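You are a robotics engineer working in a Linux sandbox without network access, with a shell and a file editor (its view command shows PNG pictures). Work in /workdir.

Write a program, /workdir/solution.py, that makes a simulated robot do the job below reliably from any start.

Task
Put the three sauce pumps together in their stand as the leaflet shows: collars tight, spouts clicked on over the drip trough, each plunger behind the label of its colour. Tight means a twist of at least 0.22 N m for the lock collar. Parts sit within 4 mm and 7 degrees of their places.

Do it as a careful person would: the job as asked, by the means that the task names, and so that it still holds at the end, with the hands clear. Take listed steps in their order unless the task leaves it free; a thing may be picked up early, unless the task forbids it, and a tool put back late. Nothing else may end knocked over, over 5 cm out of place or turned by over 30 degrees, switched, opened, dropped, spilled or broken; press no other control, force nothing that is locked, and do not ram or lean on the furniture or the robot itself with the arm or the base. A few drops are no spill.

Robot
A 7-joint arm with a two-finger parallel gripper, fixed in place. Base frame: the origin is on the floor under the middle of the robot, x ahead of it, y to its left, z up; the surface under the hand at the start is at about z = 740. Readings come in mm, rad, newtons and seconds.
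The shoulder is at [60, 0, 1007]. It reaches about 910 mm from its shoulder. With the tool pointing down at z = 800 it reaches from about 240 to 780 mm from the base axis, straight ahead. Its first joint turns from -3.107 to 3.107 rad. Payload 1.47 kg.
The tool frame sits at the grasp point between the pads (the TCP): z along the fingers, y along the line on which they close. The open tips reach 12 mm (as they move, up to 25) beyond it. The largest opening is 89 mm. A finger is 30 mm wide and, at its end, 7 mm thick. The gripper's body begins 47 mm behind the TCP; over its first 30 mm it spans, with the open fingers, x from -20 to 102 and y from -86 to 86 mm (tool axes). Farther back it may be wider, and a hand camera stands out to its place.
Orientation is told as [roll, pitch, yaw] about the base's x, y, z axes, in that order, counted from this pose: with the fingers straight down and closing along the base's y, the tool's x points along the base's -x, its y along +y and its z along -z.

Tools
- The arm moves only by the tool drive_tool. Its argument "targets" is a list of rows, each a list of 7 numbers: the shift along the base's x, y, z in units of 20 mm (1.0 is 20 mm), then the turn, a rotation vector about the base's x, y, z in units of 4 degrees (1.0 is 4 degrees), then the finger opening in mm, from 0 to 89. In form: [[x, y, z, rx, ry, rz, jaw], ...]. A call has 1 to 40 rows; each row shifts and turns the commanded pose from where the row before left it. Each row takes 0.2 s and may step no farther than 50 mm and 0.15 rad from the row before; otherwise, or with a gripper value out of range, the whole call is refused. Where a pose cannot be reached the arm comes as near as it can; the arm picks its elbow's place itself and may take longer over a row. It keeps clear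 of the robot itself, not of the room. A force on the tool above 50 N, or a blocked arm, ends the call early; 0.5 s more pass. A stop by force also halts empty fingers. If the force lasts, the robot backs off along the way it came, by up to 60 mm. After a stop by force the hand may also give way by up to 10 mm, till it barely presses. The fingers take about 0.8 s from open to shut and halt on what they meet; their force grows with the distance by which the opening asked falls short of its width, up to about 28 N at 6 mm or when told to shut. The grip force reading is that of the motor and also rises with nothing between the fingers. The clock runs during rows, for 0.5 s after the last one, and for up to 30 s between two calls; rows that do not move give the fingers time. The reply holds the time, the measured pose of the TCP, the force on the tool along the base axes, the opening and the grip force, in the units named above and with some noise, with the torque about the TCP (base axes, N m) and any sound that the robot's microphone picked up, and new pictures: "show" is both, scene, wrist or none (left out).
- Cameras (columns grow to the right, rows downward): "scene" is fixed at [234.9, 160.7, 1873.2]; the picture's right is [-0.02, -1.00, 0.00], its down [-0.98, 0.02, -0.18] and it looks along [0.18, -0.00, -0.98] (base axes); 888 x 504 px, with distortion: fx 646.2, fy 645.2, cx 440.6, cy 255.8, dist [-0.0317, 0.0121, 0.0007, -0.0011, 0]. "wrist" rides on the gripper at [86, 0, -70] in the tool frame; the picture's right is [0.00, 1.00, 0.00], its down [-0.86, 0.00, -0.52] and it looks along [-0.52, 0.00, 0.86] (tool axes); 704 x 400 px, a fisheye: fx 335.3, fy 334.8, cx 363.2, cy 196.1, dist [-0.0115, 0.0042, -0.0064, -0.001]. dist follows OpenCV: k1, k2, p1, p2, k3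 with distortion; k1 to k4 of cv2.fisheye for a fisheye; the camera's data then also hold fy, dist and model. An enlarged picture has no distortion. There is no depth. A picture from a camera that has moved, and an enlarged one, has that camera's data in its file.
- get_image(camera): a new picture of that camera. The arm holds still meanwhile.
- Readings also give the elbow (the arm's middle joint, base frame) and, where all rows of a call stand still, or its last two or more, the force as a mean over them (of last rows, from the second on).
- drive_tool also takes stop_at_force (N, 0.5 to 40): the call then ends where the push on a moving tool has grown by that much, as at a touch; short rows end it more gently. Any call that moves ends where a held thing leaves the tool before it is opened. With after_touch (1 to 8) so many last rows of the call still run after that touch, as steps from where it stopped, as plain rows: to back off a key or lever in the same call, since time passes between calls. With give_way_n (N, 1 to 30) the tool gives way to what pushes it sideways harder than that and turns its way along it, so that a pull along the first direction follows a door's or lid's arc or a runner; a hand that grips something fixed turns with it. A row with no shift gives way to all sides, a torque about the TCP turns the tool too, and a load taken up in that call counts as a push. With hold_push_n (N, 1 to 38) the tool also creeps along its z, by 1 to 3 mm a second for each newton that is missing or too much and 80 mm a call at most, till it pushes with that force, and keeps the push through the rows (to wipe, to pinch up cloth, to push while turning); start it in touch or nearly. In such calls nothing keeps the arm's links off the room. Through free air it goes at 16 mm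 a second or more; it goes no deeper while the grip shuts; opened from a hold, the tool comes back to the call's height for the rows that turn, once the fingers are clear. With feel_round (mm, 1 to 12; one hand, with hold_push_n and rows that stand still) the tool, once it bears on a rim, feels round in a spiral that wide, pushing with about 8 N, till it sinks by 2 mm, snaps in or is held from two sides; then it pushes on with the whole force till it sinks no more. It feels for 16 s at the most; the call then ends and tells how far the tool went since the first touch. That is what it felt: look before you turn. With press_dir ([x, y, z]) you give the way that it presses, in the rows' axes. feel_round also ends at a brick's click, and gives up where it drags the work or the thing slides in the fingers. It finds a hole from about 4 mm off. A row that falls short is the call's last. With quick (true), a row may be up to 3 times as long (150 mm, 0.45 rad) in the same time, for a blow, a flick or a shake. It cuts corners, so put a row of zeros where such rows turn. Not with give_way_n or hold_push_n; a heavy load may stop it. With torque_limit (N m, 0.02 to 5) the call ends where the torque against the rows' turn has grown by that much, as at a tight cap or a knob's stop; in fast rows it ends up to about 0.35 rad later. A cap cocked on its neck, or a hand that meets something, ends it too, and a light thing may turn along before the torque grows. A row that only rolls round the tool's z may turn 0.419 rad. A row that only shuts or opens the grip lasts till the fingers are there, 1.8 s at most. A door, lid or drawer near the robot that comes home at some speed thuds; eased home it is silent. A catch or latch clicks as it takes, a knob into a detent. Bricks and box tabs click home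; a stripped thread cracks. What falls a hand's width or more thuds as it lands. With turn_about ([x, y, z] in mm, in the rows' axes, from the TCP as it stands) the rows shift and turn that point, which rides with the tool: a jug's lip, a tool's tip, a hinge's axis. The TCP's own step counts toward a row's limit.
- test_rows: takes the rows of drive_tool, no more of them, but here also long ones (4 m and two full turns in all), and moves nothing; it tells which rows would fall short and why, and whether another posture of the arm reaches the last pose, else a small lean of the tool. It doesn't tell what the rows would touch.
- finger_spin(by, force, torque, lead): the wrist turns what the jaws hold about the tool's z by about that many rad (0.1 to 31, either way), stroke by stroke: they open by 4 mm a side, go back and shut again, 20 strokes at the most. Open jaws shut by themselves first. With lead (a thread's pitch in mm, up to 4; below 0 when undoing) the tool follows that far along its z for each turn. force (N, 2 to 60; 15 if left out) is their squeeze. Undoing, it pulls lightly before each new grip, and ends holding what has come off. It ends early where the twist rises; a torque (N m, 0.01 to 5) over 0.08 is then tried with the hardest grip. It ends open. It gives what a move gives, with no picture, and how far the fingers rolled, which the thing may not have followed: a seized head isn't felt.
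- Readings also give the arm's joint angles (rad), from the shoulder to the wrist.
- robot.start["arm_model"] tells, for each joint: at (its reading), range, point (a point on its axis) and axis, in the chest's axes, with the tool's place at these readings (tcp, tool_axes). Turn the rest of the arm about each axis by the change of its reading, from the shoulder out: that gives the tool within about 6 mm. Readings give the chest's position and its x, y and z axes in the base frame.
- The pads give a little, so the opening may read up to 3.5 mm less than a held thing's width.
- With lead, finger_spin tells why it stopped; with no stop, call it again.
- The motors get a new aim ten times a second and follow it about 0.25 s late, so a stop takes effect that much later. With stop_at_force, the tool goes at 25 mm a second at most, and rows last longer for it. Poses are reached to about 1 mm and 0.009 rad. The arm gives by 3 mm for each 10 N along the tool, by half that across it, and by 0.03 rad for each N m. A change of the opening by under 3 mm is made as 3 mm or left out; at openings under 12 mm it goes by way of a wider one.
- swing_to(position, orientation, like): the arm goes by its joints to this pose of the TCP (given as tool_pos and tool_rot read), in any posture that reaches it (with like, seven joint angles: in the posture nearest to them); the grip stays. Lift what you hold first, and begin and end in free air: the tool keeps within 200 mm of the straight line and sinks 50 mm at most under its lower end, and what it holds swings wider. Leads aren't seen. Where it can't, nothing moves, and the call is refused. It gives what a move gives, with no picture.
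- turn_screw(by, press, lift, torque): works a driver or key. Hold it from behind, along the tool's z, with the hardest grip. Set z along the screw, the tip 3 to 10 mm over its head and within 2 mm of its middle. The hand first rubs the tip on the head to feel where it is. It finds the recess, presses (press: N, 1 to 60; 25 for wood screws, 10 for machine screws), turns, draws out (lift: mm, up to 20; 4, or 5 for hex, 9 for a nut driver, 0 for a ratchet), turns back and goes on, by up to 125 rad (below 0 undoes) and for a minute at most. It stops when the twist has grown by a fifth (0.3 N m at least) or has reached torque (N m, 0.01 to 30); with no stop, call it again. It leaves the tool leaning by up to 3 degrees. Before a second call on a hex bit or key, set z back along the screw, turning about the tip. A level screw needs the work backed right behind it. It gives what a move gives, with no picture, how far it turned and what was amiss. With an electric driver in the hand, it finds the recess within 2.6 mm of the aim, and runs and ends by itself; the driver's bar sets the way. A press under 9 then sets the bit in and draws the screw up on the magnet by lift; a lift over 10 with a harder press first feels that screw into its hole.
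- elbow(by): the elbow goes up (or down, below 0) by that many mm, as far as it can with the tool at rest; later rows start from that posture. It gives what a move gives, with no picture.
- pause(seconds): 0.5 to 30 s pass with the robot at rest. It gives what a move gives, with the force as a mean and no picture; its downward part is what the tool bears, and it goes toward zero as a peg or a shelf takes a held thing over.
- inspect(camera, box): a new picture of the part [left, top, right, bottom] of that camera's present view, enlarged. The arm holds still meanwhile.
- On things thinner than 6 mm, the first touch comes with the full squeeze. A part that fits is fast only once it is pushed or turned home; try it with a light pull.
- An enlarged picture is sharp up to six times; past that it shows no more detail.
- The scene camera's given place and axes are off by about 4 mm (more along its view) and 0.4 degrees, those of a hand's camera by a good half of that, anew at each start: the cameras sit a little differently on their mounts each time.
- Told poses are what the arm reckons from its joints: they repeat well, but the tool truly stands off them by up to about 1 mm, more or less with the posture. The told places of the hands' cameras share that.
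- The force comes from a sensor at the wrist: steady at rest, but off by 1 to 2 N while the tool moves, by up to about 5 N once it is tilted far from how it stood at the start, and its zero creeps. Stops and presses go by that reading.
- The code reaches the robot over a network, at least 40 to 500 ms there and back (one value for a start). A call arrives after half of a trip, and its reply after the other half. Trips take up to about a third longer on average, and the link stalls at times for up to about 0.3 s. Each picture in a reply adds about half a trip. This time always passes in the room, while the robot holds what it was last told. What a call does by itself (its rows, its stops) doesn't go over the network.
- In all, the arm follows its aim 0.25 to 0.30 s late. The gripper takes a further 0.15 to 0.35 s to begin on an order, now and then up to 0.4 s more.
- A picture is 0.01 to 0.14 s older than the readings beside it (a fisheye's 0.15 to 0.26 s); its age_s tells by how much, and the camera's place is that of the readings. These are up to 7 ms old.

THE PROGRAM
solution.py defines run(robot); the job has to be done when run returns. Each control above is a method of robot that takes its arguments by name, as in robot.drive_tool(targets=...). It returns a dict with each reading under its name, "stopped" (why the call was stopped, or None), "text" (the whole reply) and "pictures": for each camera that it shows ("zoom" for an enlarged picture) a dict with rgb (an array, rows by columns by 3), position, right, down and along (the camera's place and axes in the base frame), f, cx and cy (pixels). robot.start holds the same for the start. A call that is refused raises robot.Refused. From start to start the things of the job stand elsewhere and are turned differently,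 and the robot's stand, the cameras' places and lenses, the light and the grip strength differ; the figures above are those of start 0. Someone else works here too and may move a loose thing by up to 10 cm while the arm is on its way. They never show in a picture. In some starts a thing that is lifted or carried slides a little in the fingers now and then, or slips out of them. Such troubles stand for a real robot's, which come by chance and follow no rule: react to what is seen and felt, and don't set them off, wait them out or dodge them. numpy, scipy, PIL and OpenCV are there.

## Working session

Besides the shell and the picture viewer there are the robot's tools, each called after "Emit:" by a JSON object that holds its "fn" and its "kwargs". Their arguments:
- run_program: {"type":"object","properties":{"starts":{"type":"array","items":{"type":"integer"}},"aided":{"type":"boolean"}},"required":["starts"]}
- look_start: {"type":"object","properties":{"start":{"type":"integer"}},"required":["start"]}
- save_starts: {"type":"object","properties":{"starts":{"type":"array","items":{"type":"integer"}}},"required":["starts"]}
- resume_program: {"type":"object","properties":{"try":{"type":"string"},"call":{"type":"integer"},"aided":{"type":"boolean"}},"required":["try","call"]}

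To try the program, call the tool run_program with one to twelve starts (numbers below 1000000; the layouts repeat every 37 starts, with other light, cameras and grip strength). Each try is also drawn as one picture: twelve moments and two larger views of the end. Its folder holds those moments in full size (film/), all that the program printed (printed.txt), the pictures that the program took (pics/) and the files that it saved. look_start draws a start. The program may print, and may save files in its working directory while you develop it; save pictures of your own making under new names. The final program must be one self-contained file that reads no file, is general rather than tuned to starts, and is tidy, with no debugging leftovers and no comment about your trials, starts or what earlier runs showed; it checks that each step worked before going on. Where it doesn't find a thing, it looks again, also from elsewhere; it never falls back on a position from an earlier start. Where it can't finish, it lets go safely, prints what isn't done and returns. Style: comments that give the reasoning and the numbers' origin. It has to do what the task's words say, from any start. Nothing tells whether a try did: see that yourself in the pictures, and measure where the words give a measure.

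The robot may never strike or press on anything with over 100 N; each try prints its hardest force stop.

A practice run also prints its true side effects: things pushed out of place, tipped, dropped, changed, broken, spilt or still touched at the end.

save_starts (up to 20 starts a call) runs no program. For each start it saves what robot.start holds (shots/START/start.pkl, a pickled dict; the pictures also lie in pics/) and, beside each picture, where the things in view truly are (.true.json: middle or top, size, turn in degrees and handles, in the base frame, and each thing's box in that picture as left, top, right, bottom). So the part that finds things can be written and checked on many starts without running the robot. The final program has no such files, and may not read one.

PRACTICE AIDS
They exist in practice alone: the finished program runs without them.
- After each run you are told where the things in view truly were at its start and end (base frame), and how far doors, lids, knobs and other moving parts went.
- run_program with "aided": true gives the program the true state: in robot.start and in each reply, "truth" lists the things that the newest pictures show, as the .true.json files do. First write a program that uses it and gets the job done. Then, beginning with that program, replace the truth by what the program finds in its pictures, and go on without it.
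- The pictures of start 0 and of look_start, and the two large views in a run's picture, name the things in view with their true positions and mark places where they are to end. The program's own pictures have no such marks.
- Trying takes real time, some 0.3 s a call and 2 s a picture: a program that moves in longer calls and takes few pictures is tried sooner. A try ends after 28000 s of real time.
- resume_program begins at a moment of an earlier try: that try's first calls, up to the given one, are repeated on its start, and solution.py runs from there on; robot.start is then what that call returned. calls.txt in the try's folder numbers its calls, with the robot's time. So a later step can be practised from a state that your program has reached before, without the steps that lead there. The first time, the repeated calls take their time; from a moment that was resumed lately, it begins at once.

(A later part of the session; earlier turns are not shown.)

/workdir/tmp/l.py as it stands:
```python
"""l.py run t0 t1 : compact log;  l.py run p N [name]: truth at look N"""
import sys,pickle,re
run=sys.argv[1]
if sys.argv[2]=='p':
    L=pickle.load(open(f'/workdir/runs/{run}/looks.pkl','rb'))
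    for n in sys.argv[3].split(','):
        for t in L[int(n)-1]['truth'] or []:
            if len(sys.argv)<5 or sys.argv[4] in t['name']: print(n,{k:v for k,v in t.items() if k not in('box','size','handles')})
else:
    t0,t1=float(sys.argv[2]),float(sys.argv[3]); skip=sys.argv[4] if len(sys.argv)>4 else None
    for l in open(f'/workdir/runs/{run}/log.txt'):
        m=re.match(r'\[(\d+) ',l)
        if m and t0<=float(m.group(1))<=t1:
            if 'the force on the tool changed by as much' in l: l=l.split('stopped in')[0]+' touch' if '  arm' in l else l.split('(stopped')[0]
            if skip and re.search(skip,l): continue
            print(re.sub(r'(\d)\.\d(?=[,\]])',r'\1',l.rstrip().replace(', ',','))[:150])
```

Emit:
{"fn": "run_program", "kwargs": {"starts": [222,224,226,227,228,231,233,234,244,246,253,256]}}

```text
start 222: the program ran to its end; ended at 2597 s after 990 calls; force stops 0; side effects: none; picture: runs/020_start222/film.png
truly, at the start (base frame, mm): sauce stand middle [495.0, 140.0, 759.0], turned -86.0 degrees; sauce jar middle [618.0, 544.0, 803.0], turned 1.0 degrees; sauce jar middle [549.0, 440.0, 803.0], turned -89.0 degrees; sauce jar middle [551.0, 352.0, 803.0], turned -89.0 degrees; pump lid middle [399.0, 437.0, 761.0], turned -89.0 degrees; pump lid middle [397.0, 525.0, 761.0], turned -89.0 degrees; pump barrel middle [602.0, -83.0, 812.0], turned -90.0 degrees; red plunger middle [548.0, -83.0, 794.0], turned -90.0 degrees; pump barrel middle [602.0, -145.0, 812.0], turned -90.0 degrees; yellow plunger middle [548.0, -145.0, 794.0], turned -90.0 degrees; pump lid middle [401.0, 349.0, 761.0], turned -89.0 degrees; pump barrel middle [641.0, -280.0, 804.0], turned -95.0 degrees; brown plunger middle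 [548.0, -207.0, 794.0], turned -90.0 degrees; drip trough middle [480.0, -282.0, 758.0], turned 0.0 degrees; lock collar middle [367.0, -83.0, 756.0], turned -90.0 degrees; pump spout middle [459.0, -83.0, 776.0], turned -90.0 degrees
truly, at the end (base frame, mm): sauce stand middle [495.0, 140.0, 759.0], turned -86.0 degrees; sauce jar middle [523.0, 232.0, 803.0], turned -86.0 degrees; sauce jar middle [529.0, 141.0, 803.0], turned -86.0 degrees; sauce jar middle [537.0, 52.0, 803.0], turned -86.0 degrees; pump lid middle [529.0, 141.0, 864.0], turned -86.0 degrees; pump lid middle [522.0, 232.0, 864.0], turned -86.0 degrees; pump barrel middle [547.0, 143.0, 830.0], turned -57.0 degrees; red plunger middle [540.0, 233.0, 891.0], turned -56.0 degrees; pump barrel middle [540.0, 233.0, 830.0], turned -55.0 degrees; yellow plunger middle [1001.0, -237.0, 752.0], turned 102.0 degrees; pump lid middle [537.0, 53.0, 864.0], turned -86.0 degrees; pump barrel middle [556.0, 55.0, 830.0], turned -60.0 degrees; brown plunger middle [556.0, 54.0, 891.0], turned -67.0 degrees; drip trough middle [411.0, 134.0, 758.0], turned 94.0 degrees; lock collar middle [555.0, 54.0, 878.0], turned -140.0 degrees; pump spout middle [455.0, 136.0, 895.0], turned -86.0 degrees
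Trying again: the collar slipped out of the fingers.
Trying again: the collar slipped out of the fingers.
Trying again: the yellow plunger does not go home.
Trying again: the yellow plunger slipped out of the fingers.
Trying again: the yellow plunger slipped out of the fingers.
Trying again: there is no way to take hold of the yellow plunger.
Trying again: there is no way to take hold of the yellow plunger.
Trying again: there is no way to take hold of the yellow plunger.
Trying again: there is no way to take hold of the yellow plunger.
Trying again: there is no way to take hold of the yellow plunger.
Trying again: the yellow plunger is not as it was seen before.
Trying again: the yellow plunger is not as it was seen before.
Trying again: there is no way to take hold of the yellow plunger.
Stopping, as time is up. Not done: plunger (2 of 3 in place).

start 224: the program ran to its end; ended at 1393 s after 570 calls; force stops 0; side effects: none; picture: runs/020_start224/film.png
truly, at the start (base frame, mm): sauce stand middle [285.0, 469.0, 759.0], turned -49.0 degrees; sauce jar middle [62.0, 812.0, 803.0], turned -43.0 degrees; sauce jar middle [160.0, 794.0, 803.0], turned 130.0 degrees; sauce jar middle [191.0, 692.0, 803.0], turned -43.0 degrees; pump lid middle [7.0, 615.0, 761.0], turned -35.0 degrees; pump lid middle [-40.0, 701.0, 761.0], turned -43.0 degrees; pump barrel middle [520.0, 402.0, 812.0], turned -45.0 degrees; red plunger middle [482.0, 364.0, 794.0], turned -45.0 degrees; pump barrel middle [735.0, 306.0, 804.0], turned 95.0 degrees; yellow plunger middle [525.0, 320.0, 794.0], turned -45.0 degrees; pump lid middle [91.0, 565.0, 761.0], turned 132.0 degrees; pump barrel middle [664.0, 371.0, 804.0], turned 116.0 degrees; brown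 plunger middle [569.0, 276.0, 794.0], turned -45.0 degrees; drip trough middle [574.0, 175.0, 758.0], turned 45.0 degrees; lock collar middle [354.0, 236.0, 756.0], turned -45.0 degrees; pump spout middle [419.0, 301.0, 776.0], turned -45.0 degrees
truly, at the end (base frame, mm): sauce stand middle [285.0, 469.0, 759.0], turned -49.0 degrees; sauce jar middle [252.0, 559.0, 803.0], turned -49.0 degrees; sauce jar middle [311.0, 491.0, 803.0], turned 132.0 degrees; sauce jar middle [371.0, 426.0, 803.0], turned -49.0 degrees; pump lid middle [370.0, 426.0, 864.0], turned -48.0 degrees; pump lid middle [311.0, 491.0, 864.0], turned -48.0 degrees; pump barrel middle [266.0, 570.0, 830.0], turned -19.0 degrees; red plunger middle [265.0, 571.0, 891.0], turned -2.0 degrees; pump barrel middle [384.0, 438.0, 830.0], turned 124.0 degrees; yellow plunger middle [324.0, 504.0, 891.0], turned -15.0 degrees; pump lid middle [252.0, 559.0, 864.0], turned -49.0 degrees; pump barrel middle [324.0, 503.0, 830.0], turned 143.0 degrees; brown plunger middle [384.0, 438.0, 891.0], turned -20.0 degrees; drip trough middle [222.0, 415.0, 758.0], turned 131.0 degrees; lock collar middle [324.0, 503.0, 878.0], turned 1.0 degrees; pump spout middle [315.0, 376.0, 895.0], turned -48.0 degrees
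Trying again: the drip trough slipped out of the fingers.
Trying again: the drip trough slipped out of the fingers.
Trying again: the lid slipped out of the fingers.
The three pumps are put together.

start 226: the program ran to its end; ended at 1097 s after 533 calls; force stops 0; side effects: none; picture: runs/020_start226/film.png
truly, at the start (base frame, mm): sauce stand middle [452.0, 402.0, 759.0], turned -134.0 degrees; sauce jar middle [192.0, 744.0, 803.0], turned 104.0 degrees; sauce jar middle [262.0, 665.0, 803.0], turned -45.0 degrees; sauce jar middle [375.0, 605.0, 803.0], turned 117.0 degrees; pump lid middle [155.0, 559.0, 761.0], turned -45.0 degrees; pump lid middle [93.0, 621.0, 761.0], turned -45.0 degrees; pump barrel middle [661.0, 332.0, 812.0], turned -45.0 degrees; red plunger middle [623.0, 294.0, 794.0], turned -45.0 degrees; pump barrel middle [829.0, 135.0, 804.0], turned -58.0 degrees; yellow plunger middle [667.0, 250.0, 794.0], turned -45.0 degrees; pump lid middle [218.0, 496.0, 761.0], turned -45.0 degrees; pump barrel middle [778.0, 272.0, 804.0], turned -44.0 degrees; brown plunger middle [711.0, 206.0, 794.0], turned -45.0 degrees; drip trough middle [716.0, 105.0, 758.0], turned 45.0 degrees; lock collar middle [495.0, 166.0, 756.0], turned -45.0 degrees; pump spout middle [560.0, 231.0, 776.0], turned -45.0 degrees
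truly, at the end (base frame, mm): sauce stand middle [452.0, 402.0, 759.0], turned -134.0 degrees; sauce jar middle [539.0, 443.0, 803.0], turned 47.0 degrees; sauce jar middle [415.0, 313.0, 803.0], turned -132.0 degrees; sauce jar middle [477.0, 377.0, 803.0], turned 47.0 degrees; pump lid middle [476.0, 377.0, 864.0], turned -133.0 degrees; pump lid middle [414.0, 313.0, 864.0], turned -133.0 degrees; pump barrel middle [428.0, 301.0, 830.0], turned -28.0 degrees; red plunger middle [552.0, 430.0, 891.0], turned -28.0 degrees; pump barrel middle [553.0, 430.0, 830.0], turned 5.0 degrees; yellow plunger middle [489.0, 365.0, 891.0], turned -29.0 degrees; pump lid middle [539.0, 442.0, 864.0], turned -133.0 degrees; pump barrel middle [489.0, 365.0, 830.0], turned 17.0 degrees; brown plunger middle [428.0, 301.0, 891.0], turned -26.0 degrees; drip trough middle [392.0, 461.0, 758.0], turned 46.0 degrees; lock collar middle [490.0, 365.0, 878.0], turned -22.0 degrees; pump spout middle [360.0, 363.0, 895.0], turned -133.0 degrees
The three pumps are put together.

start 227: the program ran to its end; ended at 1549 s after 691 calls; force stops 0; side effects: none; picture: runs/020_start227/film.png
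truly, at the start (base frame, mm): sauce stand middle [343.0, 357.0, 759.0], turned -46.0 degrees; sauce jar middle [94.0, 753.0, 803.0], turned -25.0 degrees; sauce jar middle [145.0, 622.0, 803.0], turned -42.0 degrees; sauce jar middle [210.0, 563.0, 803.0], turned -42.0 degrees; pump lid middle [44.0, 511.0, 761.0], turned -42.0 degrees; pump lid middle [-21.0, 570.0, 761.0], turned -42.0 degrees; pump barrel middle [688.0, 251.0, 804.0], turned 0.0 degrees; red plunger middle [517.0, 258.0, 794.0], turned -45.0 degrees; pump barrel middle [674.0, 51.0, 804.0], turned -24.0 degrees; yellow plunger middle [561.0, 214.0, 794.0], turned -45.0 degrees; pump lid middle [102.0, 439.0, 761.0], turned 142.0 degrees; pump barrel middle [773.0, 186.0, 804.0], turned -18.0 degrees; brown plunger middle [605.0, 170.0, 794.0], turned -45.0 degrees; drip trough middle [610.0, 69.0, 758.0], turned 45.0 degrees; lock collar middle [389.0, 130.0, 756.0], turned -45.0 degrees; pump spout middle [454.0, 195.0, 776.0], turned -45.0 degrees
truly, at the end (base frame, mm): sauce stand middle [343.0, 357.0, 759.0], turned -46.0 degrees; sauce jar middle [368.0, 382.0, 803.0], turned -46.0 degrees; sauce jar middle [432.0, 318.0, 803.0], turned -46.0 degrees; sauce jar middle [306.0, 446.0, 803.0], turned -45.0 degrees; pump lid middle [433.0, 318.0, 864.0], turned -46.0 degrees; pump lid middle [367.0, 382.0, 864.0], turned -46.0 degrees; pump barrel middle [381.0, 394.0, 830.0], turned 24.0 degrees; red plunger middle [318.0, 458.0, 891.0], turned -16.0 degrees; pump barrel middle [318.0, 458.0, 830.0], turned 43.0 degrees; yellow plunger middle [381.0, 395.0, 891.0], turned -17.0 degrees; pump lid middle [306.0, 445.0, 864.0], turned -45.0 degrees; pump barrel middle [447.0, 330.0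, 830.0], turned 8.0 degrees; brown plunger middle [447.0, 330.0, 891.0], turned -15.0 degrees; drip trough middle [282.0, 298.0, 758.0], turned -46.0 degrees; lock collar middle [446.0, 330.0, 878.0], turned -26.0 degrees; pump spout middle [380.0, 266.0, 895.0], turned -46.0 degrees
Trying again: the spout is not where it was.
Trying again: the fingers did not close on the spout.
Trying again: the barrel slipped out of the fingers.
Trying again: the spout slipped out of the fingers.
The three pumps are put together.

start 228: the program ran to its end; ended at 1433 s after 656 calls; force stops 0; side effects: none; picture: runs/020_start228/film.png
truly, at the start (base frame, mm): sauce stand middle [378.0, 321.0, 759.0], turned -47.0 degrees; sauce jar middle [130.0, 639.0, 803.0], turned -48.0 degrees; sauce jar middle [189.0, 574.0, 803.0], turned -48.0 degrees; sauce jar middle [248.0, 508.0, 803.0], turned -48.0 degrees; pump lid middle [77.0, 473.0, 761.0], turned -48.0 degrees; pump lid middle [18.0, 539.0, 761.0], turned -48.0 degrees; pump barrel middle [590.0, 261.0, 812.0], turned -45.0 degrees; red plunger middle [552.0, 223.0, 794.0], turned -45.0 degrees; pump barrel middle [756.0, 208.0, 804.0], turned 101.0 degrees; yellow plunger middle [596.0, 179.0, 794.0], turned -45.0 degrees; pump lid middle [136.0, 408.0, 761.0], turned -48.0 degrees; pump barrel middle [727.0, 31.0, 804.0], turned 139.0 degrees; brown plunger middle [640.0, 135.0, 794.0], turned -45.0 degrees; drip trough middle [637.0, 29.0, 758.0], turned 43.0 degrees; lock collar middle [424.0, 95.0, 756.0], turned -45.0 degrees; pump spout middle [489.0, 160.0, 776.0], turned -45.0 degrees
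truly, at the end (base frame, mm): sauce stand middle [378.0, 321.0, 759.0], turned -47.0 degrees; sauce jar middle [342.0, 410.0, 803.0], turned -46.0 degrees; sauce jar middle [404.0, 345.0, 803.0], turned -47.0 degrees; sauce jar middle [466.0, 281.0, 803.0], turned -45.0 degrees; pump lid middle [404.0, 345.0, 864.0], turned -46.0 degrees; pump lid middle [342.0, 410.0, 864.0], turned -46.0 degrees; pump barrel middle [416.0, 357.0, 830.0], turned -32.0 degrees; red plunger middle [355.0, 423.0, 891.0], turned -18.0 degrees; pump barrel middle [479.0, 294.0, 830.0], turned 113.0 degrees; yellow plunger middle [417.0, 357.0, 891.0], turned -17.0 degrees; pump lid middle [466.0, 281.0, 864.0], turned -45.0 degrees; pump barrel middle [355.0, 423.0, 830.0], turned -163.0 degrees; brown plunger middle [480.0, 294.0, 891.0], turned -32.0 degrees; drip trough middle [318.0, 264.0, 758.0], turned 133.0 degrees; lock collar middle [479.0, 294.0, 878.0], turned -41.0 degrees; pump spout middle [413.0, 229.0, 895.0], turned -45.0 degrees
Trying again: the fingers did not close on the drip trough.
Trying again: the fingers did not close on the drip trough.
Trying again: the fingers did not close on the drip trough.
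The three pumps are put together.

start 231: the program ran to its end; ended at 2189 s after 914 calls; force stops 0; side effects: none; picture: runs/020_start231/film.png
truly, at the start (base frame, mm): sauce stand middle [440.0, -25.0, 759.0], turned -90.0 degrees; sauce jar middle [505.0, 373.0, 803.0], turned -90.0 degrees; sauce jar middle [505.0, 285.0, 803.0], turned -90.0 degrees; sauce jar middle [529.0, 184.0, 803.0], turned -60.0 degrees; pump lid middle [355.0, 285.0, 761.0], turned -90.0 degrees; pump lid middle [355.0, 373.0, 761.0], turned -90.0 degrees; pump barrel middle [552.0, -233.0, 812.0], turned -90.0 degrees; red plunger middle [498.0, -233.0, 794.0], turned -90.0 degrees; pump barrel middle [552.0, -295.0, 812.0], turned -90.0 degrees; yellow plunger middle [498.0, -295.0, 794.0], turned -90.0 degrees; pump lid middle [355.0, 197.0, 761.0], turned -90.0 degrees; pump barrel middle [552.0, -357.0, 812.0], turned -90.0 degrees; brown plunger middle [498.0, -357.0, 794.0], turned -90.0 degrees; drip trough middle [430.0, -432.0, 758.0], turned 0.0 degrees; lock collar middle [312.0, -220.0, 756.0], turned -56.0 degrees; pump spout middle [409.0, -233.0, 776.0], turned -90.0 degrees
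truly, at the end (base frame, mm): sauce stand middle [440.0, -25.0, 759.0], turned -90.0 degrees; sauce jar middle [477.0, 64.0, 803.0], turned -90.0 degrees; sauce jar middle [475.0, -25.0, 803.0], turned -89.0 degrees; sauce jar middle [477.0, -115.0, 803.0], turned -89.0 degrees; pump lid middle [477.0, -116.0, 864.0], turned -89.0 degrees; pump lid middle [476.0, -26.0, 864.0], turned -89.0 degrees; pump barrel middle [495.0, -25.0, 830.0], turned -59.0 degrees; red plunger middle [496.0, 64.0, 891.0], turned -43.0 degrees; pump barrel middle [495.0, 64.0, 830.0], turned -47.0 degrees; yellow plunger middle [495.0, -25.0, 891.0], turned -59.0 degrees; pump lid middle [477.0, 63.0, 864.0], turned -90.0 degrees; pump barrel middle [495.0, -116.0, 830.0], turned -74.0 degrees; brown plunger middle [495.0, -116.0, 891.0], turned -58.0 degrees; drip trough middle [356.0, -26.0, 758.0], turned 90.0 degrees; lock collar middle [495.0, -115.0, 878.0], turned 35.0 degrees; pump spout middle [403.0, -117.0, 895.0], turned -89.0 degrees
Trying again: the jar slipped out of the fingers.
Trying again: the collar slipped out of the fingers.
Trying again: there is no way to take hold of the drip trough.
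Trying again: the lid slipped out of the fingers.
The three pumps are put together.

start 233: the program ran to its end; ended at 1550 s after 610 calls; force stops 0; side effects: none; picture: runs/020_start233/film.png
truly, at the start (base frame, mm): sauce stand middle [300.0, 389.0, 759.0], turned -39.0 degrees; sauce jar middle [105.0, 802.0, 802.0], turned 160.0 degrees; sauce jar middle [120.0, 665.0, 803.0], turned -45.0 degrees; sauce jar middle [182.0, 602.0, 803.0], turned -45.0 degrees; pump lid middle [14.0, 559.0, 761.0], turned -45.0 degrees; pump lid middle [-48.0, 621.0, 761.0], turned -45.0 degrees; pump barrel middle [520.0, 332.0, 812.0], turned -45.0 degrees; red plunger middle [481.0, 294.0, 794.0], turned -45.0 degrees; pump barrel middle [563.0, 288.0, 812.0], turned -45.0 degrees; yellow plunger middle [525.0, 250.0, 794.0], turned -45.0 degrees; pump lid middle [76.0, 450.0, 761.0], turned 130.0 degrees; pump barrel middle [704.0, 257.0, 804.0], turned -33.0 degrees; brown plunger middle [559.0, 192.0, 760.0], turned 100.0 degrees; drip trough middle [574.0, 105.0, 758.0], turned 45.0 degrees; lock collar middle [353.0, 166.0, 756.0], turned -45.0 degrees; pump spout middle [419.0, 231.0, 776.0], turned -45.0 degrees
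truly, at the end (base frame, mm): sauce stand middle [300.0, 389.0, 759.0], turned -39.0 degrees; sauce jar middle [252.0, 473.0, 803.0], turned -38.0 degrees; sauce jar middle [322.0, 417.0, 803.0], turned -38.0 degrees; sauce jar middle [392.0, 360.0, 803.0], turned -38.0 degrees; pump lid middle [392.0, 361.0, 864.0], turned -38.0 degrees; pump lid middle [322.0, 417.0, 864.0], turned -38.0 degrees; pump barrel middle [333.0, 432.0, 830.0], turned -24.0 degrees; red plunger middle [262.0, 487.0, 891.0], turned -8.0 degrees; pump barrel middle [263.0, 486.0, 830.0], turned -7.0 degrees; yellow plunger middle [333.0, 432.0, 891.0], turned -23.0 degrees; pump lid middle [252.0, 473.0, 864.0], turned -38.0 degrees; pump barrel middle [404.0, 376.0, 830.0], turned 7.0 degrees; brown plunger middle [404.0, 376.0, 891.0], turned -66.0 degrees; drip trough middle [247.0, 324.0, 758.0], turned 142.0 degrees; lock collar middle [403.0, 375.0, 878.0], turned -33.0 degrees; pump spout middle [277.0, 358.0, 895.0], turned -37.0 degrees
Trying again: the fingers did not close on the lid.
Trying again: the fingers did not close on the drip trough.
The three pumps are put together.

start 234: the program ran to its end; ended at 936 s after 297 calls; force stops 0; side effects: none; picture: runs/020_start234/film.png
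truly, at the start (base frame, mm): sauce stand middle [439.0, 115.0, 759.0], turned -95.0 degrees; sauce jar middle [562.0, 520.0, 803.0], turned -96.0 degrees; sauce jar middle [500.0, 435.0, 803.0], turned -89.0 degrees; sauce jar middle [502.0, 347.0, 803.0], turned -89.0 degrees; pump lid middle [350.0, 432.0, 761.0], turned -89.0 degrees; pump lid middle [332.0, 519.0, 761.0], turned -98.0 degrees; pump barrel middle [552.0, -83.0, 812.0], turned -90.0 degrees; red plunger middle [498.0, -83.0, 794.0], turned -90.0 degrees; pump barrel middle [552.0, -145.0, 812.0], turned -90.0 degrees; yellow plunger middle [498.0, -145.0, 794.0], turned -90.0 degrees; pump lid middle [352.0, 343.0, 761.0], turned -89.0 degrees; pump barrel middle [598.0, -210.0, 804.0], turned 83.0 degrees; brown plunger middle [498.0, -207.0, 794.0], turned -90.0 degrees; drip trough middle [430.0, -282.0, 758.0], turned 0.0 degrees; lock collar middle [317.0, -83.0, 756.0], turned -90.0 degrees; pump spout middle [409.0, -83.0, 776.0], turned -90.0 degrees
truly, at the end (base frame, mm): sauce stand middle [439.0, 115.0, 759.0], turned -95.0 degrees; sauce jar middle [481.0, 202.0, 803.0], turned -95.0 degrees; sauce jar middle [474.0, 112.0, 803.0], turned -95.0 degrees; sauce jar middle [466.0, 23.0, 803.0], turned -95.0 degrees; pump lid middle [474.0, 112.0, 864.0], turned -95.0 degrees; pump lid middle [481.0, 200.0, 869.0], turned -94.0 degrees; pump barrel middle [552.0, -83.0, 812.0], turned -90.0 degrees; red plunger middle [498.0, -83.0, 794.0], turned -90.0 degrees; pump barrel middle [552.0, -145.0, 812.0], turned -90.0 degrees; yellow plunger middle [498.0, -145.0, 794.0], turned -90.0 degrees; pump lid middle [466.0, 23.0, 864.0], turned -95.0 degrees; pump barrel middle [598.0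, -210.0, 804.0], turned 83.0 degrees; brown plunger middle [498.0, -207.0, 794.0], turned -90.0 degrees; drip trough middle [355.0, 122.0, 758.0], turned 85.0 degrees; lock collar middle [317.0, -83.0, 756.0], turned -90.0 degrees; pump spout middle [409.0, -83.0, 776.0], turned -90.0 degrees
Trying again: the lid slipped out of the fingers.
Trying again: the lid slipped out of the fingers.
Trying again: the drip trough is not as it was seen before.
Stopping, as time is up. Not done: jar (2 of 3 in place), lid (2 of 3 in place), barrel (0 of 3 in place), collar (0 of 3 in place), spout (0 of 3 in place), plunger (0 of 3 in place).

start 244: the program ran to its end; ended at 1164 s after 578 calls; force stops 0; side effects: none; picture: runs/020_start244/film.png
truly, at the start (base frame, mm): sauce stand middle [333.0, 359.0, 759.0], turned -53.0 degrees; sauce jar middle [135.0, 751.0, 801.0], turned 85.0 degrees; sauce jar middle [145.0, 609.0, 803.0], turned -44.0 degrees; sauce jar middle [208.0, 548.0, 803.0], turned -44.0 degrees; pump lid middle [41.0, 501.0, 761.0], turned -44.0 degrees; pump lid middle [-23.0, 562.0, 761.0], turned -44.0 degrees; pump barrel middle [707.0, 253.0, 804.0], turned 36.0 degrees; red plunger middle [517.0, 258.0, 794.0], turned -45.0 degrees; pump barrel middle [599.0, 253.0, 812.0], turned -45.0 degrees; yellow plunger middle [561.0, 214.0, 794.0], turned -45.0 degrees; pump lid middle [104.0, 440.0, 761.0], turned -44.0 degrees; pump barrel middle [744.0, 167.0, 804.0], turned -125.0 degrees; brown plunger middle [605.0, 171.0, 794.0], turned -45.0 degrees; drip trough middle [610.0, 69.0, 758.0], turned 45.0 degrees; lock collar middle [389.0, 130.0, 756.0], turned -45.0 degrees; pump spout middle [454.0, 195.0,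 776.0], turned -45.0 degrees
truly, at the end (base frame, mm): sauce stand middle [333.0, 359.0, 759.0], turned -53.0 degrees; sauce jar middle [307.0, 453.0, 803.0], turned 127.0 degrees; sauce jar middle [361.0, 381.0, 803.0], turned -52.0 degrees; sauce jar middle [417.0, 310.0, 803.0], turned -52.0 degrees; pump lid middle [361.0, 381.0, 864.0], turned -51.0 degrees; pump lid middle [307.0, 453.0, 864.0], turned -52.0 degrees; pump barrel middle [430.0, 321.0, 830.0], turned 60.0 degrees; red plunger middle [321.0, 465.0, 891.0], turned -9.0 degrees; pump barrel middle [320.0, 465.0, 830.0], turned -6.0 degrees; yellow plunger middle [375.0, 392.0, 891.0], turned -9.0 degrees; pump lid middle [416.0, 310.0, 864.0], turned -52.0 degrees; pump barrel middle [375.0, 392.0, 830.0], turned -86.0 degrees; brown plunger middle [431.0, 321.0, 891.0], turned -17.0 degrees; drip trough middle [266.0, 309.0, 758.0], turned 128.0 degrees; lock collar middle [431.0, 321.0, 878.0], turned -32.0 degrees; pump spout middle [358.0, 264.0, 895.0], turned -52.0 degrees
Trying again: the jar does not go home.
The three pumps are put together.

start 246: the program ran to its end; ended at 1186 s after 506 calls; force stops 0; side effects: none; picture: runs/020_start246/film.png
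truly, at the start (base frame, mm): sauce stand middle [420.0, 356.0, 759.0], turned -47.0 degrees; sauce jar middle [195.0, 716.0, 803.0], turned -37.0 degrees; sauce jar middle [216.0, 627.0, 803.0], turned -43.0 degrees; sauce jar middle [281.0, 567.0, 803.0], turned -43.0 degrees; pump lid middle [114.0, 517.0, 761.0], turned -43.0 degrees; pump lid middle [50.0, 577.0, 761.0], turned -43.0 degrees; pump barrel middle [626.0, 296.0, 812.0], turned -45.0 degrees; red plunger middle [588.0, 258.0, 794.0], turned -45.0 degrees; pump barrel middle [670.0, 252.0, 812.0], turned -45.0 degrees; yellow plunger middle [631.0, 214.0, 794.0], turned -45.0 degrees; pump lid middle [179.0, 457.0, 761.0], turned -43.0 degrees; pump barrel middle [829.0, 203.0, 804.0], turned -22.0 degrees; brown plunger middle [675.0, 170.0, 794.0], turned -45.0 degrees; drip trough middle [680.0, 69.0, 758.0], turned 45.0 degrees; lock collar middle [460.0, 130.0, 756.0], turned -45.0 degrees; pump spout middle [525.0, 195.0, 776.0], turned -45.0 degrees
truly, at the end (base frame, mm): sauce stand middle [420.0, 356.0, 759.0], turned -47.0 degrees; sauce jar middle [385.0, 446.0, 803.0], turned -48.0 degrees; sauce jar middle [447.0, 380.0, 803.0], turned -47.0 degrees; sauce jar middle [508.0, 316.0, 803.0], turned -46.0 degrees; pump lid middle [447.0, 379.0, 864.0], turned -47.0 degrees; pump lid middle [384.0, 446.0, 864.0], turned -48.0 degrees; pump barrel middle [398.0, 458.0, 830.0], turned -18.0 degrees; red plunger middle [398.0, 459.0, 891.0], turned -16.0 degrees; pump barrel middle [460.0, 392.0, 830.0], turned -32.0 degrees; yellow plunger middle [461.0, 392.0, 891.0], turned -16.0 degrees; pump lid middle [508.0, 316.0, 864.0], turned -45.0 degrees; pump barrel middle [520.0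, 329.0, 830.0], turned -37.0 degrees; brown plunger middle [521.0, 329.0, 891.0], turned -30.0 degrees; drip trough middle [359.0, 299.0, 758.0], turned 133.0 degrees; lock collar middle [398.0, 458.0, 878.0], turned 3.0 degrees; pump spout middle [455.0, 264.0, 895.0], turned -46.0 degrees
The three pumps are put together.

start 253: the program ran to its end; ended at 1660 s after 780 calls; force stops 0; side effects: none; picture: runs/020_start253/film.png
truly, at the start (base frame, mm): sauce stand middle [445.0, 74.0, 759.0], turned -95.0 degrees; sauce jar middle [504.0, 462.0, 803.0], turned -92.0 degrees; sauce jar middle [501.0, 374.0, 803.0], turned -92.0 degrees; sauce jar middle [498.0, 286.0, 803.0], turned -92.0 degrees; pump lid middle [351.0, 379.0, 761.0], turned -92.0 degrees; pump lid middle [354.0, 467.0, 761.0], turned -92.0 degrees; pump barrel middle [577.0, -121.0, 812.0], turned 83.0 degrees; red plunger middle [498.0, -133.0, 794.0], turned -90.0 degrees; pump barrel middle [629.0, -290.0, 804.0], turned 157.0 degrees; yellow plunger middle [498.0, -195.0, 794.0], turned -90.0 degrees; pump lid middle [348.0, 291.0, 761.0], turned -92.0 degrees; pump barrel middle [552.0, -257.0, 812.0], turned -90.0 degrees; brown plunger middle [498.0, -257.0, 794.0], turned -90.0 degrees; drip trough middle [430.0, -332.0, 758.0], turned 0.0 degrees; lock collar middle [317.0, -133.0, 756.0], turned -90.0 degrees; pump spout middle [409.0, -133.0, 776.0], turned -90.0 degrees
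truly, at the end (base frame, mm): sauce stand middle [445.0, 74.0, 759.0], turned -95.0 degrees; sauce jar middle [489.0, 160.0, 803.0], turned -95.0 degrees; sauce jar middle [482.0, 70.0, 803.0], turned -95.0 degrees; sauce jar middle [475.0, -18.0, 803.0], turned -95.0 degrees; pump lid middle [483.0, 70.0, 864.0], turned -95.0 degrees; pump lid middle [489.0, 160.0, 864.0], turned -94.0 degrees; pump barrel middle [508.0, 159.0, 830.0], turned 123.0 degrees; red plunger middle [509.0, 159.0, 891.0], turned -49.0 degrees; pump barrel middle [493.0, -18.0, 830.0], turned -179.0 degrees; yellow plunger middle [502.0, 68.0, 891.0], turned -50.0 degrees; pump lid middle [475.0, -17.0, 864.0], turned -95.0 degrees; pump barrel middle [502.0, 68.0, 830.0], turned -50.0 degrees; brown plunger middle [494.0, -18.0, 891.0], turned -70.0 degrees; drip trough middle [362.0, 82.0, 758.0], turned 85.0 degrees; lock collar middle [493.0, -19.0, 878.0], turned 120.0 degrees; pump spout middle [401.0, -11.0, 895.0], turned -95.0 degrees
Trying again: the spout is not where it was.
Trying again: the spout slipped out of the fingers.
Trying again: the spout does not go home.
Trying again: the spout cannot be put there as it is held.
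Trying again: the spout slipped out of the fingers.
Trying again: the spout does not go home.
The three pumps are put together.

start 256: the program ran to its end; ended at 1204 s after 555 calls; force stops 0; side effects: none; picture: runs/020_start256/film.png
truly, at the start (base frame, mm): sauce stand middle [350.0, 361.0, 759.0], turned -47.0 degrees; sauce jar middle [118.0, 738.0, 803.0], turned -55.0 degrees; sauce jar middle [168.0, 644.0, 803.0], turned -43.0 degrees; sauce jar middle [232.0, 584.0, 803.0], turned -43.0 degrees; pump lid middle [65.0, 535.0, 761.0], turned -43.0 degrees; pump lid middle [1.0, 596.0, 761.0], turned -43.0 degrees; pump barrel middle [659.0, 315.0, 754.0], turned 31.0 degrees; red plunger middle [517.0, 258.0, 794.0], turned -45.0 degrees; pump barrel middle [737.0, 173.0, 804.0], turned 172.0 degrees; yellow plunger middle [561.0, 214.0, 794.0], turned -45.0 degrees; pump lid middle [129.0, 475.0, 761.0], turned -43.0 degrees; pump barrel middle [716.0, 230.0, 804.0], turned -51.0 degrees; brown plunger middle [605.0, 171.0, 794.0], turned -45.0 degrees; drip trough middle [610.0, 69.0, 758.0], turned 45.0 degrees; lock collar middle [389.0, 130.0, 756.0], turned -45.0 degrees; pump spout middle [454.0, 195.0, 776.0], turned -45.0 degrees
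truly, at the end (base frame, mm): sauce stand middle [350.0, 361.0, 759.0], turned -47.0 degrees; sauce jar middle [315.0, 451.0, 803.0], turned -46.0 degrees; sauce jar middle [377.0, 385.0, 803.0], turned -47.0 degrees; sauce jar middle [438.0, 320.0, 803.0], turned -46.0 degrees; pump lid middle [377.0, 385.0, 864.0], turned -46.0 degrees; pump lid middle [315.0, 450.0, 864.0], turned -47.0 degrees; pump barrel middle [452.0, 332.0, 830.0], turned -4.0 degrees; red plunger middle [329.0, 464.0, 891.0], turned -16.0 degrees; pump barrel middle [329.0, 463.0, 830.0], turned -144.0 degrees; yellow plunger middle [390.0, 399.0, 891.0], turned -32.0 degrees; pump lid middle [438.0, 320.0, 864.0], turned -46.0 degrees; pump barrel middle [390.0, 398.0, 830.0], turned -7.0 degrees; brown plunger middle [452.0, 332.0, 891.0], turned -15.0 degrees; drip trough middle [289.0, 304.0, 758.0], turned 133.0 degrees; lock collar middle [451.0, 332.0, 878.0], turned -39.0 degrees; pump spout middle [323.0, 334.0, 895.0], turned -46.0 degrees
Trying again: the drip trough is not as it was seen before.
Trying again: the drip trough slipped out of the fingers.
The three pumps are put together.
```

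```bash
cd /workdir; cp solution.py dev/solution_020.py; mkdir -p dev/src_020; cp src/*.py dev/src_020/; python3 tmp/l.py 020_start234 0 1000 'sits\? [a-z ]* 0.0 |touch' | tail -90
```

```text
[259 p25] load jar 1.07 1.07 [0,0,1] [0,-0,-0]
[259 p25] base stand 0.0 [0,0,0] 0.0
[272 p25] lowered [0,0,-0] [-0,0,0]
[276 p26] sits? jar 1.13 [-0,0,-0] 0.2 -0.03
[276 p26] plan lid [351,343,762] final [465,21,850] 0.0 cost 4.17 w 60 74.0 lean 0 0 twist -48 -8
[281 p27] refined lid 1.0 [350,342,760] [-0,-0,-1] 0.15
[287 p28] refined lid 1.0 [350,342,760] [0,-0,-0] 0.02
[298 p28] gripped [-0,-0,-0] 59.9 [-0,0,0]
[305 p29] load lid 0.86 0.86 [0,0,0] [-0,-0,0]
[305 p29] base jar 0.0 [0,0,0] 0.0
[317 p29] lowered [0,0,-0] [-0,-0,0]
[321 p30] sits? lid 1.06 [0,0,-0] 0.35 0.13
[321 p30] plan lid [348,430,761] final [472,111,850] 0.0 cost 4.27 w 60 74.0 lean 0 0 twist -55 -20
[326 p31] refined lid 1.0 [348,430,760] [0,-0,-0] 0.07
[332 p32] refined lid 1.02 [348,430,760] [-0,-0,-0] 0.04
[343 p32] gripped [0,-0,-0] 59.9 [-0,0,0]
[350 p33] load lid 0.61 0.77 [-0,0,4] [-0,0,0]
[350 p33] base jar 0.0 [0,0,0] 0.0
[362 p33] lowered [0,0,-0] [-0,-0,0]
[366 p34] sits? lid 1.06 [0,-0,-0] 0.33 0.01
[366 p34] plan lid [331,518,761] final [480,201,850] 0.0 cost 4.39 w 60 74.0 lean 0 0 twist -71 -31
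[371 p35] refined lid 0.99 [330,518,760] [-0,0,-0] 0.18
[377 p36] refined lid 0.99 [330,518,760] [-0,-0,-0] 0.05
[388 p36] gripped [0,0,-0] 59.9 [-0,-0,0]
[391 p36]   arm [330,518,831] 49.6 [-0,-0,0] stopped in row 2: the held thing left the tool; the commanded pose is  []
[391 p36] TROUBLE the lid slipped out of the fingers
[408 p39] found lid [328,514,761] 0.31 1.09
[408 p39] examined [330,518,814] missing [] 61.72
[408 p39] plan lid [328,514,761] final [480,201,850] 0.0 cost 4.37 w 60 74.0 lean 0 0 twist -69 -31
[414 p40] refined lid 1.0 [328,514,760] [-0,-0,-1] 0.18
[420 p41] refined lid 1.01 [328,514,760] [-0,0,-0] 0.03
[431 p41] gripped [-0,0,0] 59.9 [-0,-0,0]
[438 p42] load lid 0.87 0.87 [0,0,1] [-0,-0,-0]
[438 p42] base jar 0.0 [0,0,0] 0.0
[441 p42]   arm [480,202,912] 49.6 [-0,0,0] stopped in row 1: the held thing left the tool; the commanded pose is  []
[441 p42] TROUBLE the lid slipped out of the fingers
[456 p45] sits? jar 0.41 [1,0,-0] 0.74 1.17
[456 p45] sits? lid 0.93 [0,1,1] 0.72 0.48
[456 p45] sits? lid 1.04 [0,-0,0] 0.67 -0.16
[456 p45] sits? drip trough 1.01 [-1,-0,-1] 0.06 0.26
[456 p45] sits? jar 0.41 [1,0,-0] 0.74 1.17
[456 p45] examined [481,201,894] missing ['jar','lid'] 299.39
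[456 p45] lead stand [429,-184,771] 3.5
[508 p48] gone? spout [408,-209,777] 0.67
[508 p48] sits? lid 0.99 [0,-0,1] 1.35 0.56
[508 p48] sits? lid 1.15 [-0,-1,-0] 2.7 -0.06
[508 p48] found spout [407,-207,777] 6.4 0.74
[508 p48] examined [429,-184,771] missing ['jar','lid'] 682.82
[508 p48] lead lid [407,163,875] 2.48
[557 p51] sits? lid 0.93 [0,1,0] 0.39 0.11
[557 p51] sits? lid 0.93 [0,-0,0] 0.75 -0.13
[557 p51] sits? drip trough 1.09 [-1,-1,-1] 0.28 0.26
[557 p51] sits? jar 0.41 [0,0,0] 1.42 1.13
[557 p51] examined [407,163,875] missing ['jar','lid'] 880.32
[557 p51] lead stand [423,431,744] 2.0
[599 p54] sits? drip trough 0.86 [1,8,1] 1.48 1.47
[599 p54] sits? drip trough 0.86 [1,8,1] 1.48 1.47
[599 p54] found lid [242,336,768] 67.36 0.76
[599 p54] found drip trough [265,436,852] 107.53 0.86
[599 p54] examined [423,431,744] missing ['jar'] 1037.62
[648 p59] lead jar [443,-367,784] 4.45
[669 p62] examined [443,-367,784] missing ['jar'] 1116.96
[669 p62] lead jar [397,-453,772] 3.84
[710 p65] found jar [430,-453,773] 95.76 0.68
[710 p65] examined [397,-453,772] missing [] 1140.43
[710 p65] plan drip trough [265,436,852] final [353,121,747] 0.0 cost 16.51 w 40 54.0 lean 69 45 twist -52 -120
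[746 p66] refined drip trough 0.1 [265,436,852] [0,0,0] 107.53
[746 p66] TROUBLE the drip trough is not as it was seen before
[760 p69] gone? lid [242,336,768] 0.08
[760 p69] gone? drip trough [265,436,852] 0.21
[760 p69] sits? drip trough 1.16 [-0,-1,-0] 0.25 0.67
[760 p69] found drip trough [353,121,757] 0.0 0
[760 p69] examined [265,436,852] missing ['lid'] 1185.52
[760 p69] lead stand [429,-184,771] 3.5
[812 p72] gone? spout [408,-207,777] 0.7
[812 p72] sits? lid 0.97 [0,-0,1] 1.36 0.58
[812 p72] sits? lid 1.13 [-0,-1,-0] 2.72 -0.87
[812 p72] found spout [408,-209,772] 12.17 0.71
[812 p72] examined [429,-184,771] missing ['lid'] 1508.23
[812 p72] lead stand [438,114,758] 2.0
[860 p75] sits? lid 1.11 [0,0,0] 0.5 0.04
[860 p75] sits? lid 1.1 [0,-0,0] 0.71 -0.02
[860 p75] sits? drip trough 1.0 [-0,-0,-1] 0.1 0.01
[860 p75] examined [438,114,758] missing ['lid'] 1675.2
[860 p75] lead stand [423,431,744] 2.0
[904 p78] sits? drip trough 1.0 [1,2,-2] 0.84 -0.07
[904 p78] found lid [243,333,769] 67.52 0.76
[904 p78] examined [423,431,744] missing [] 1758.2
[904 p78] STUCK time is up
[936 p78] END 1758.75
```

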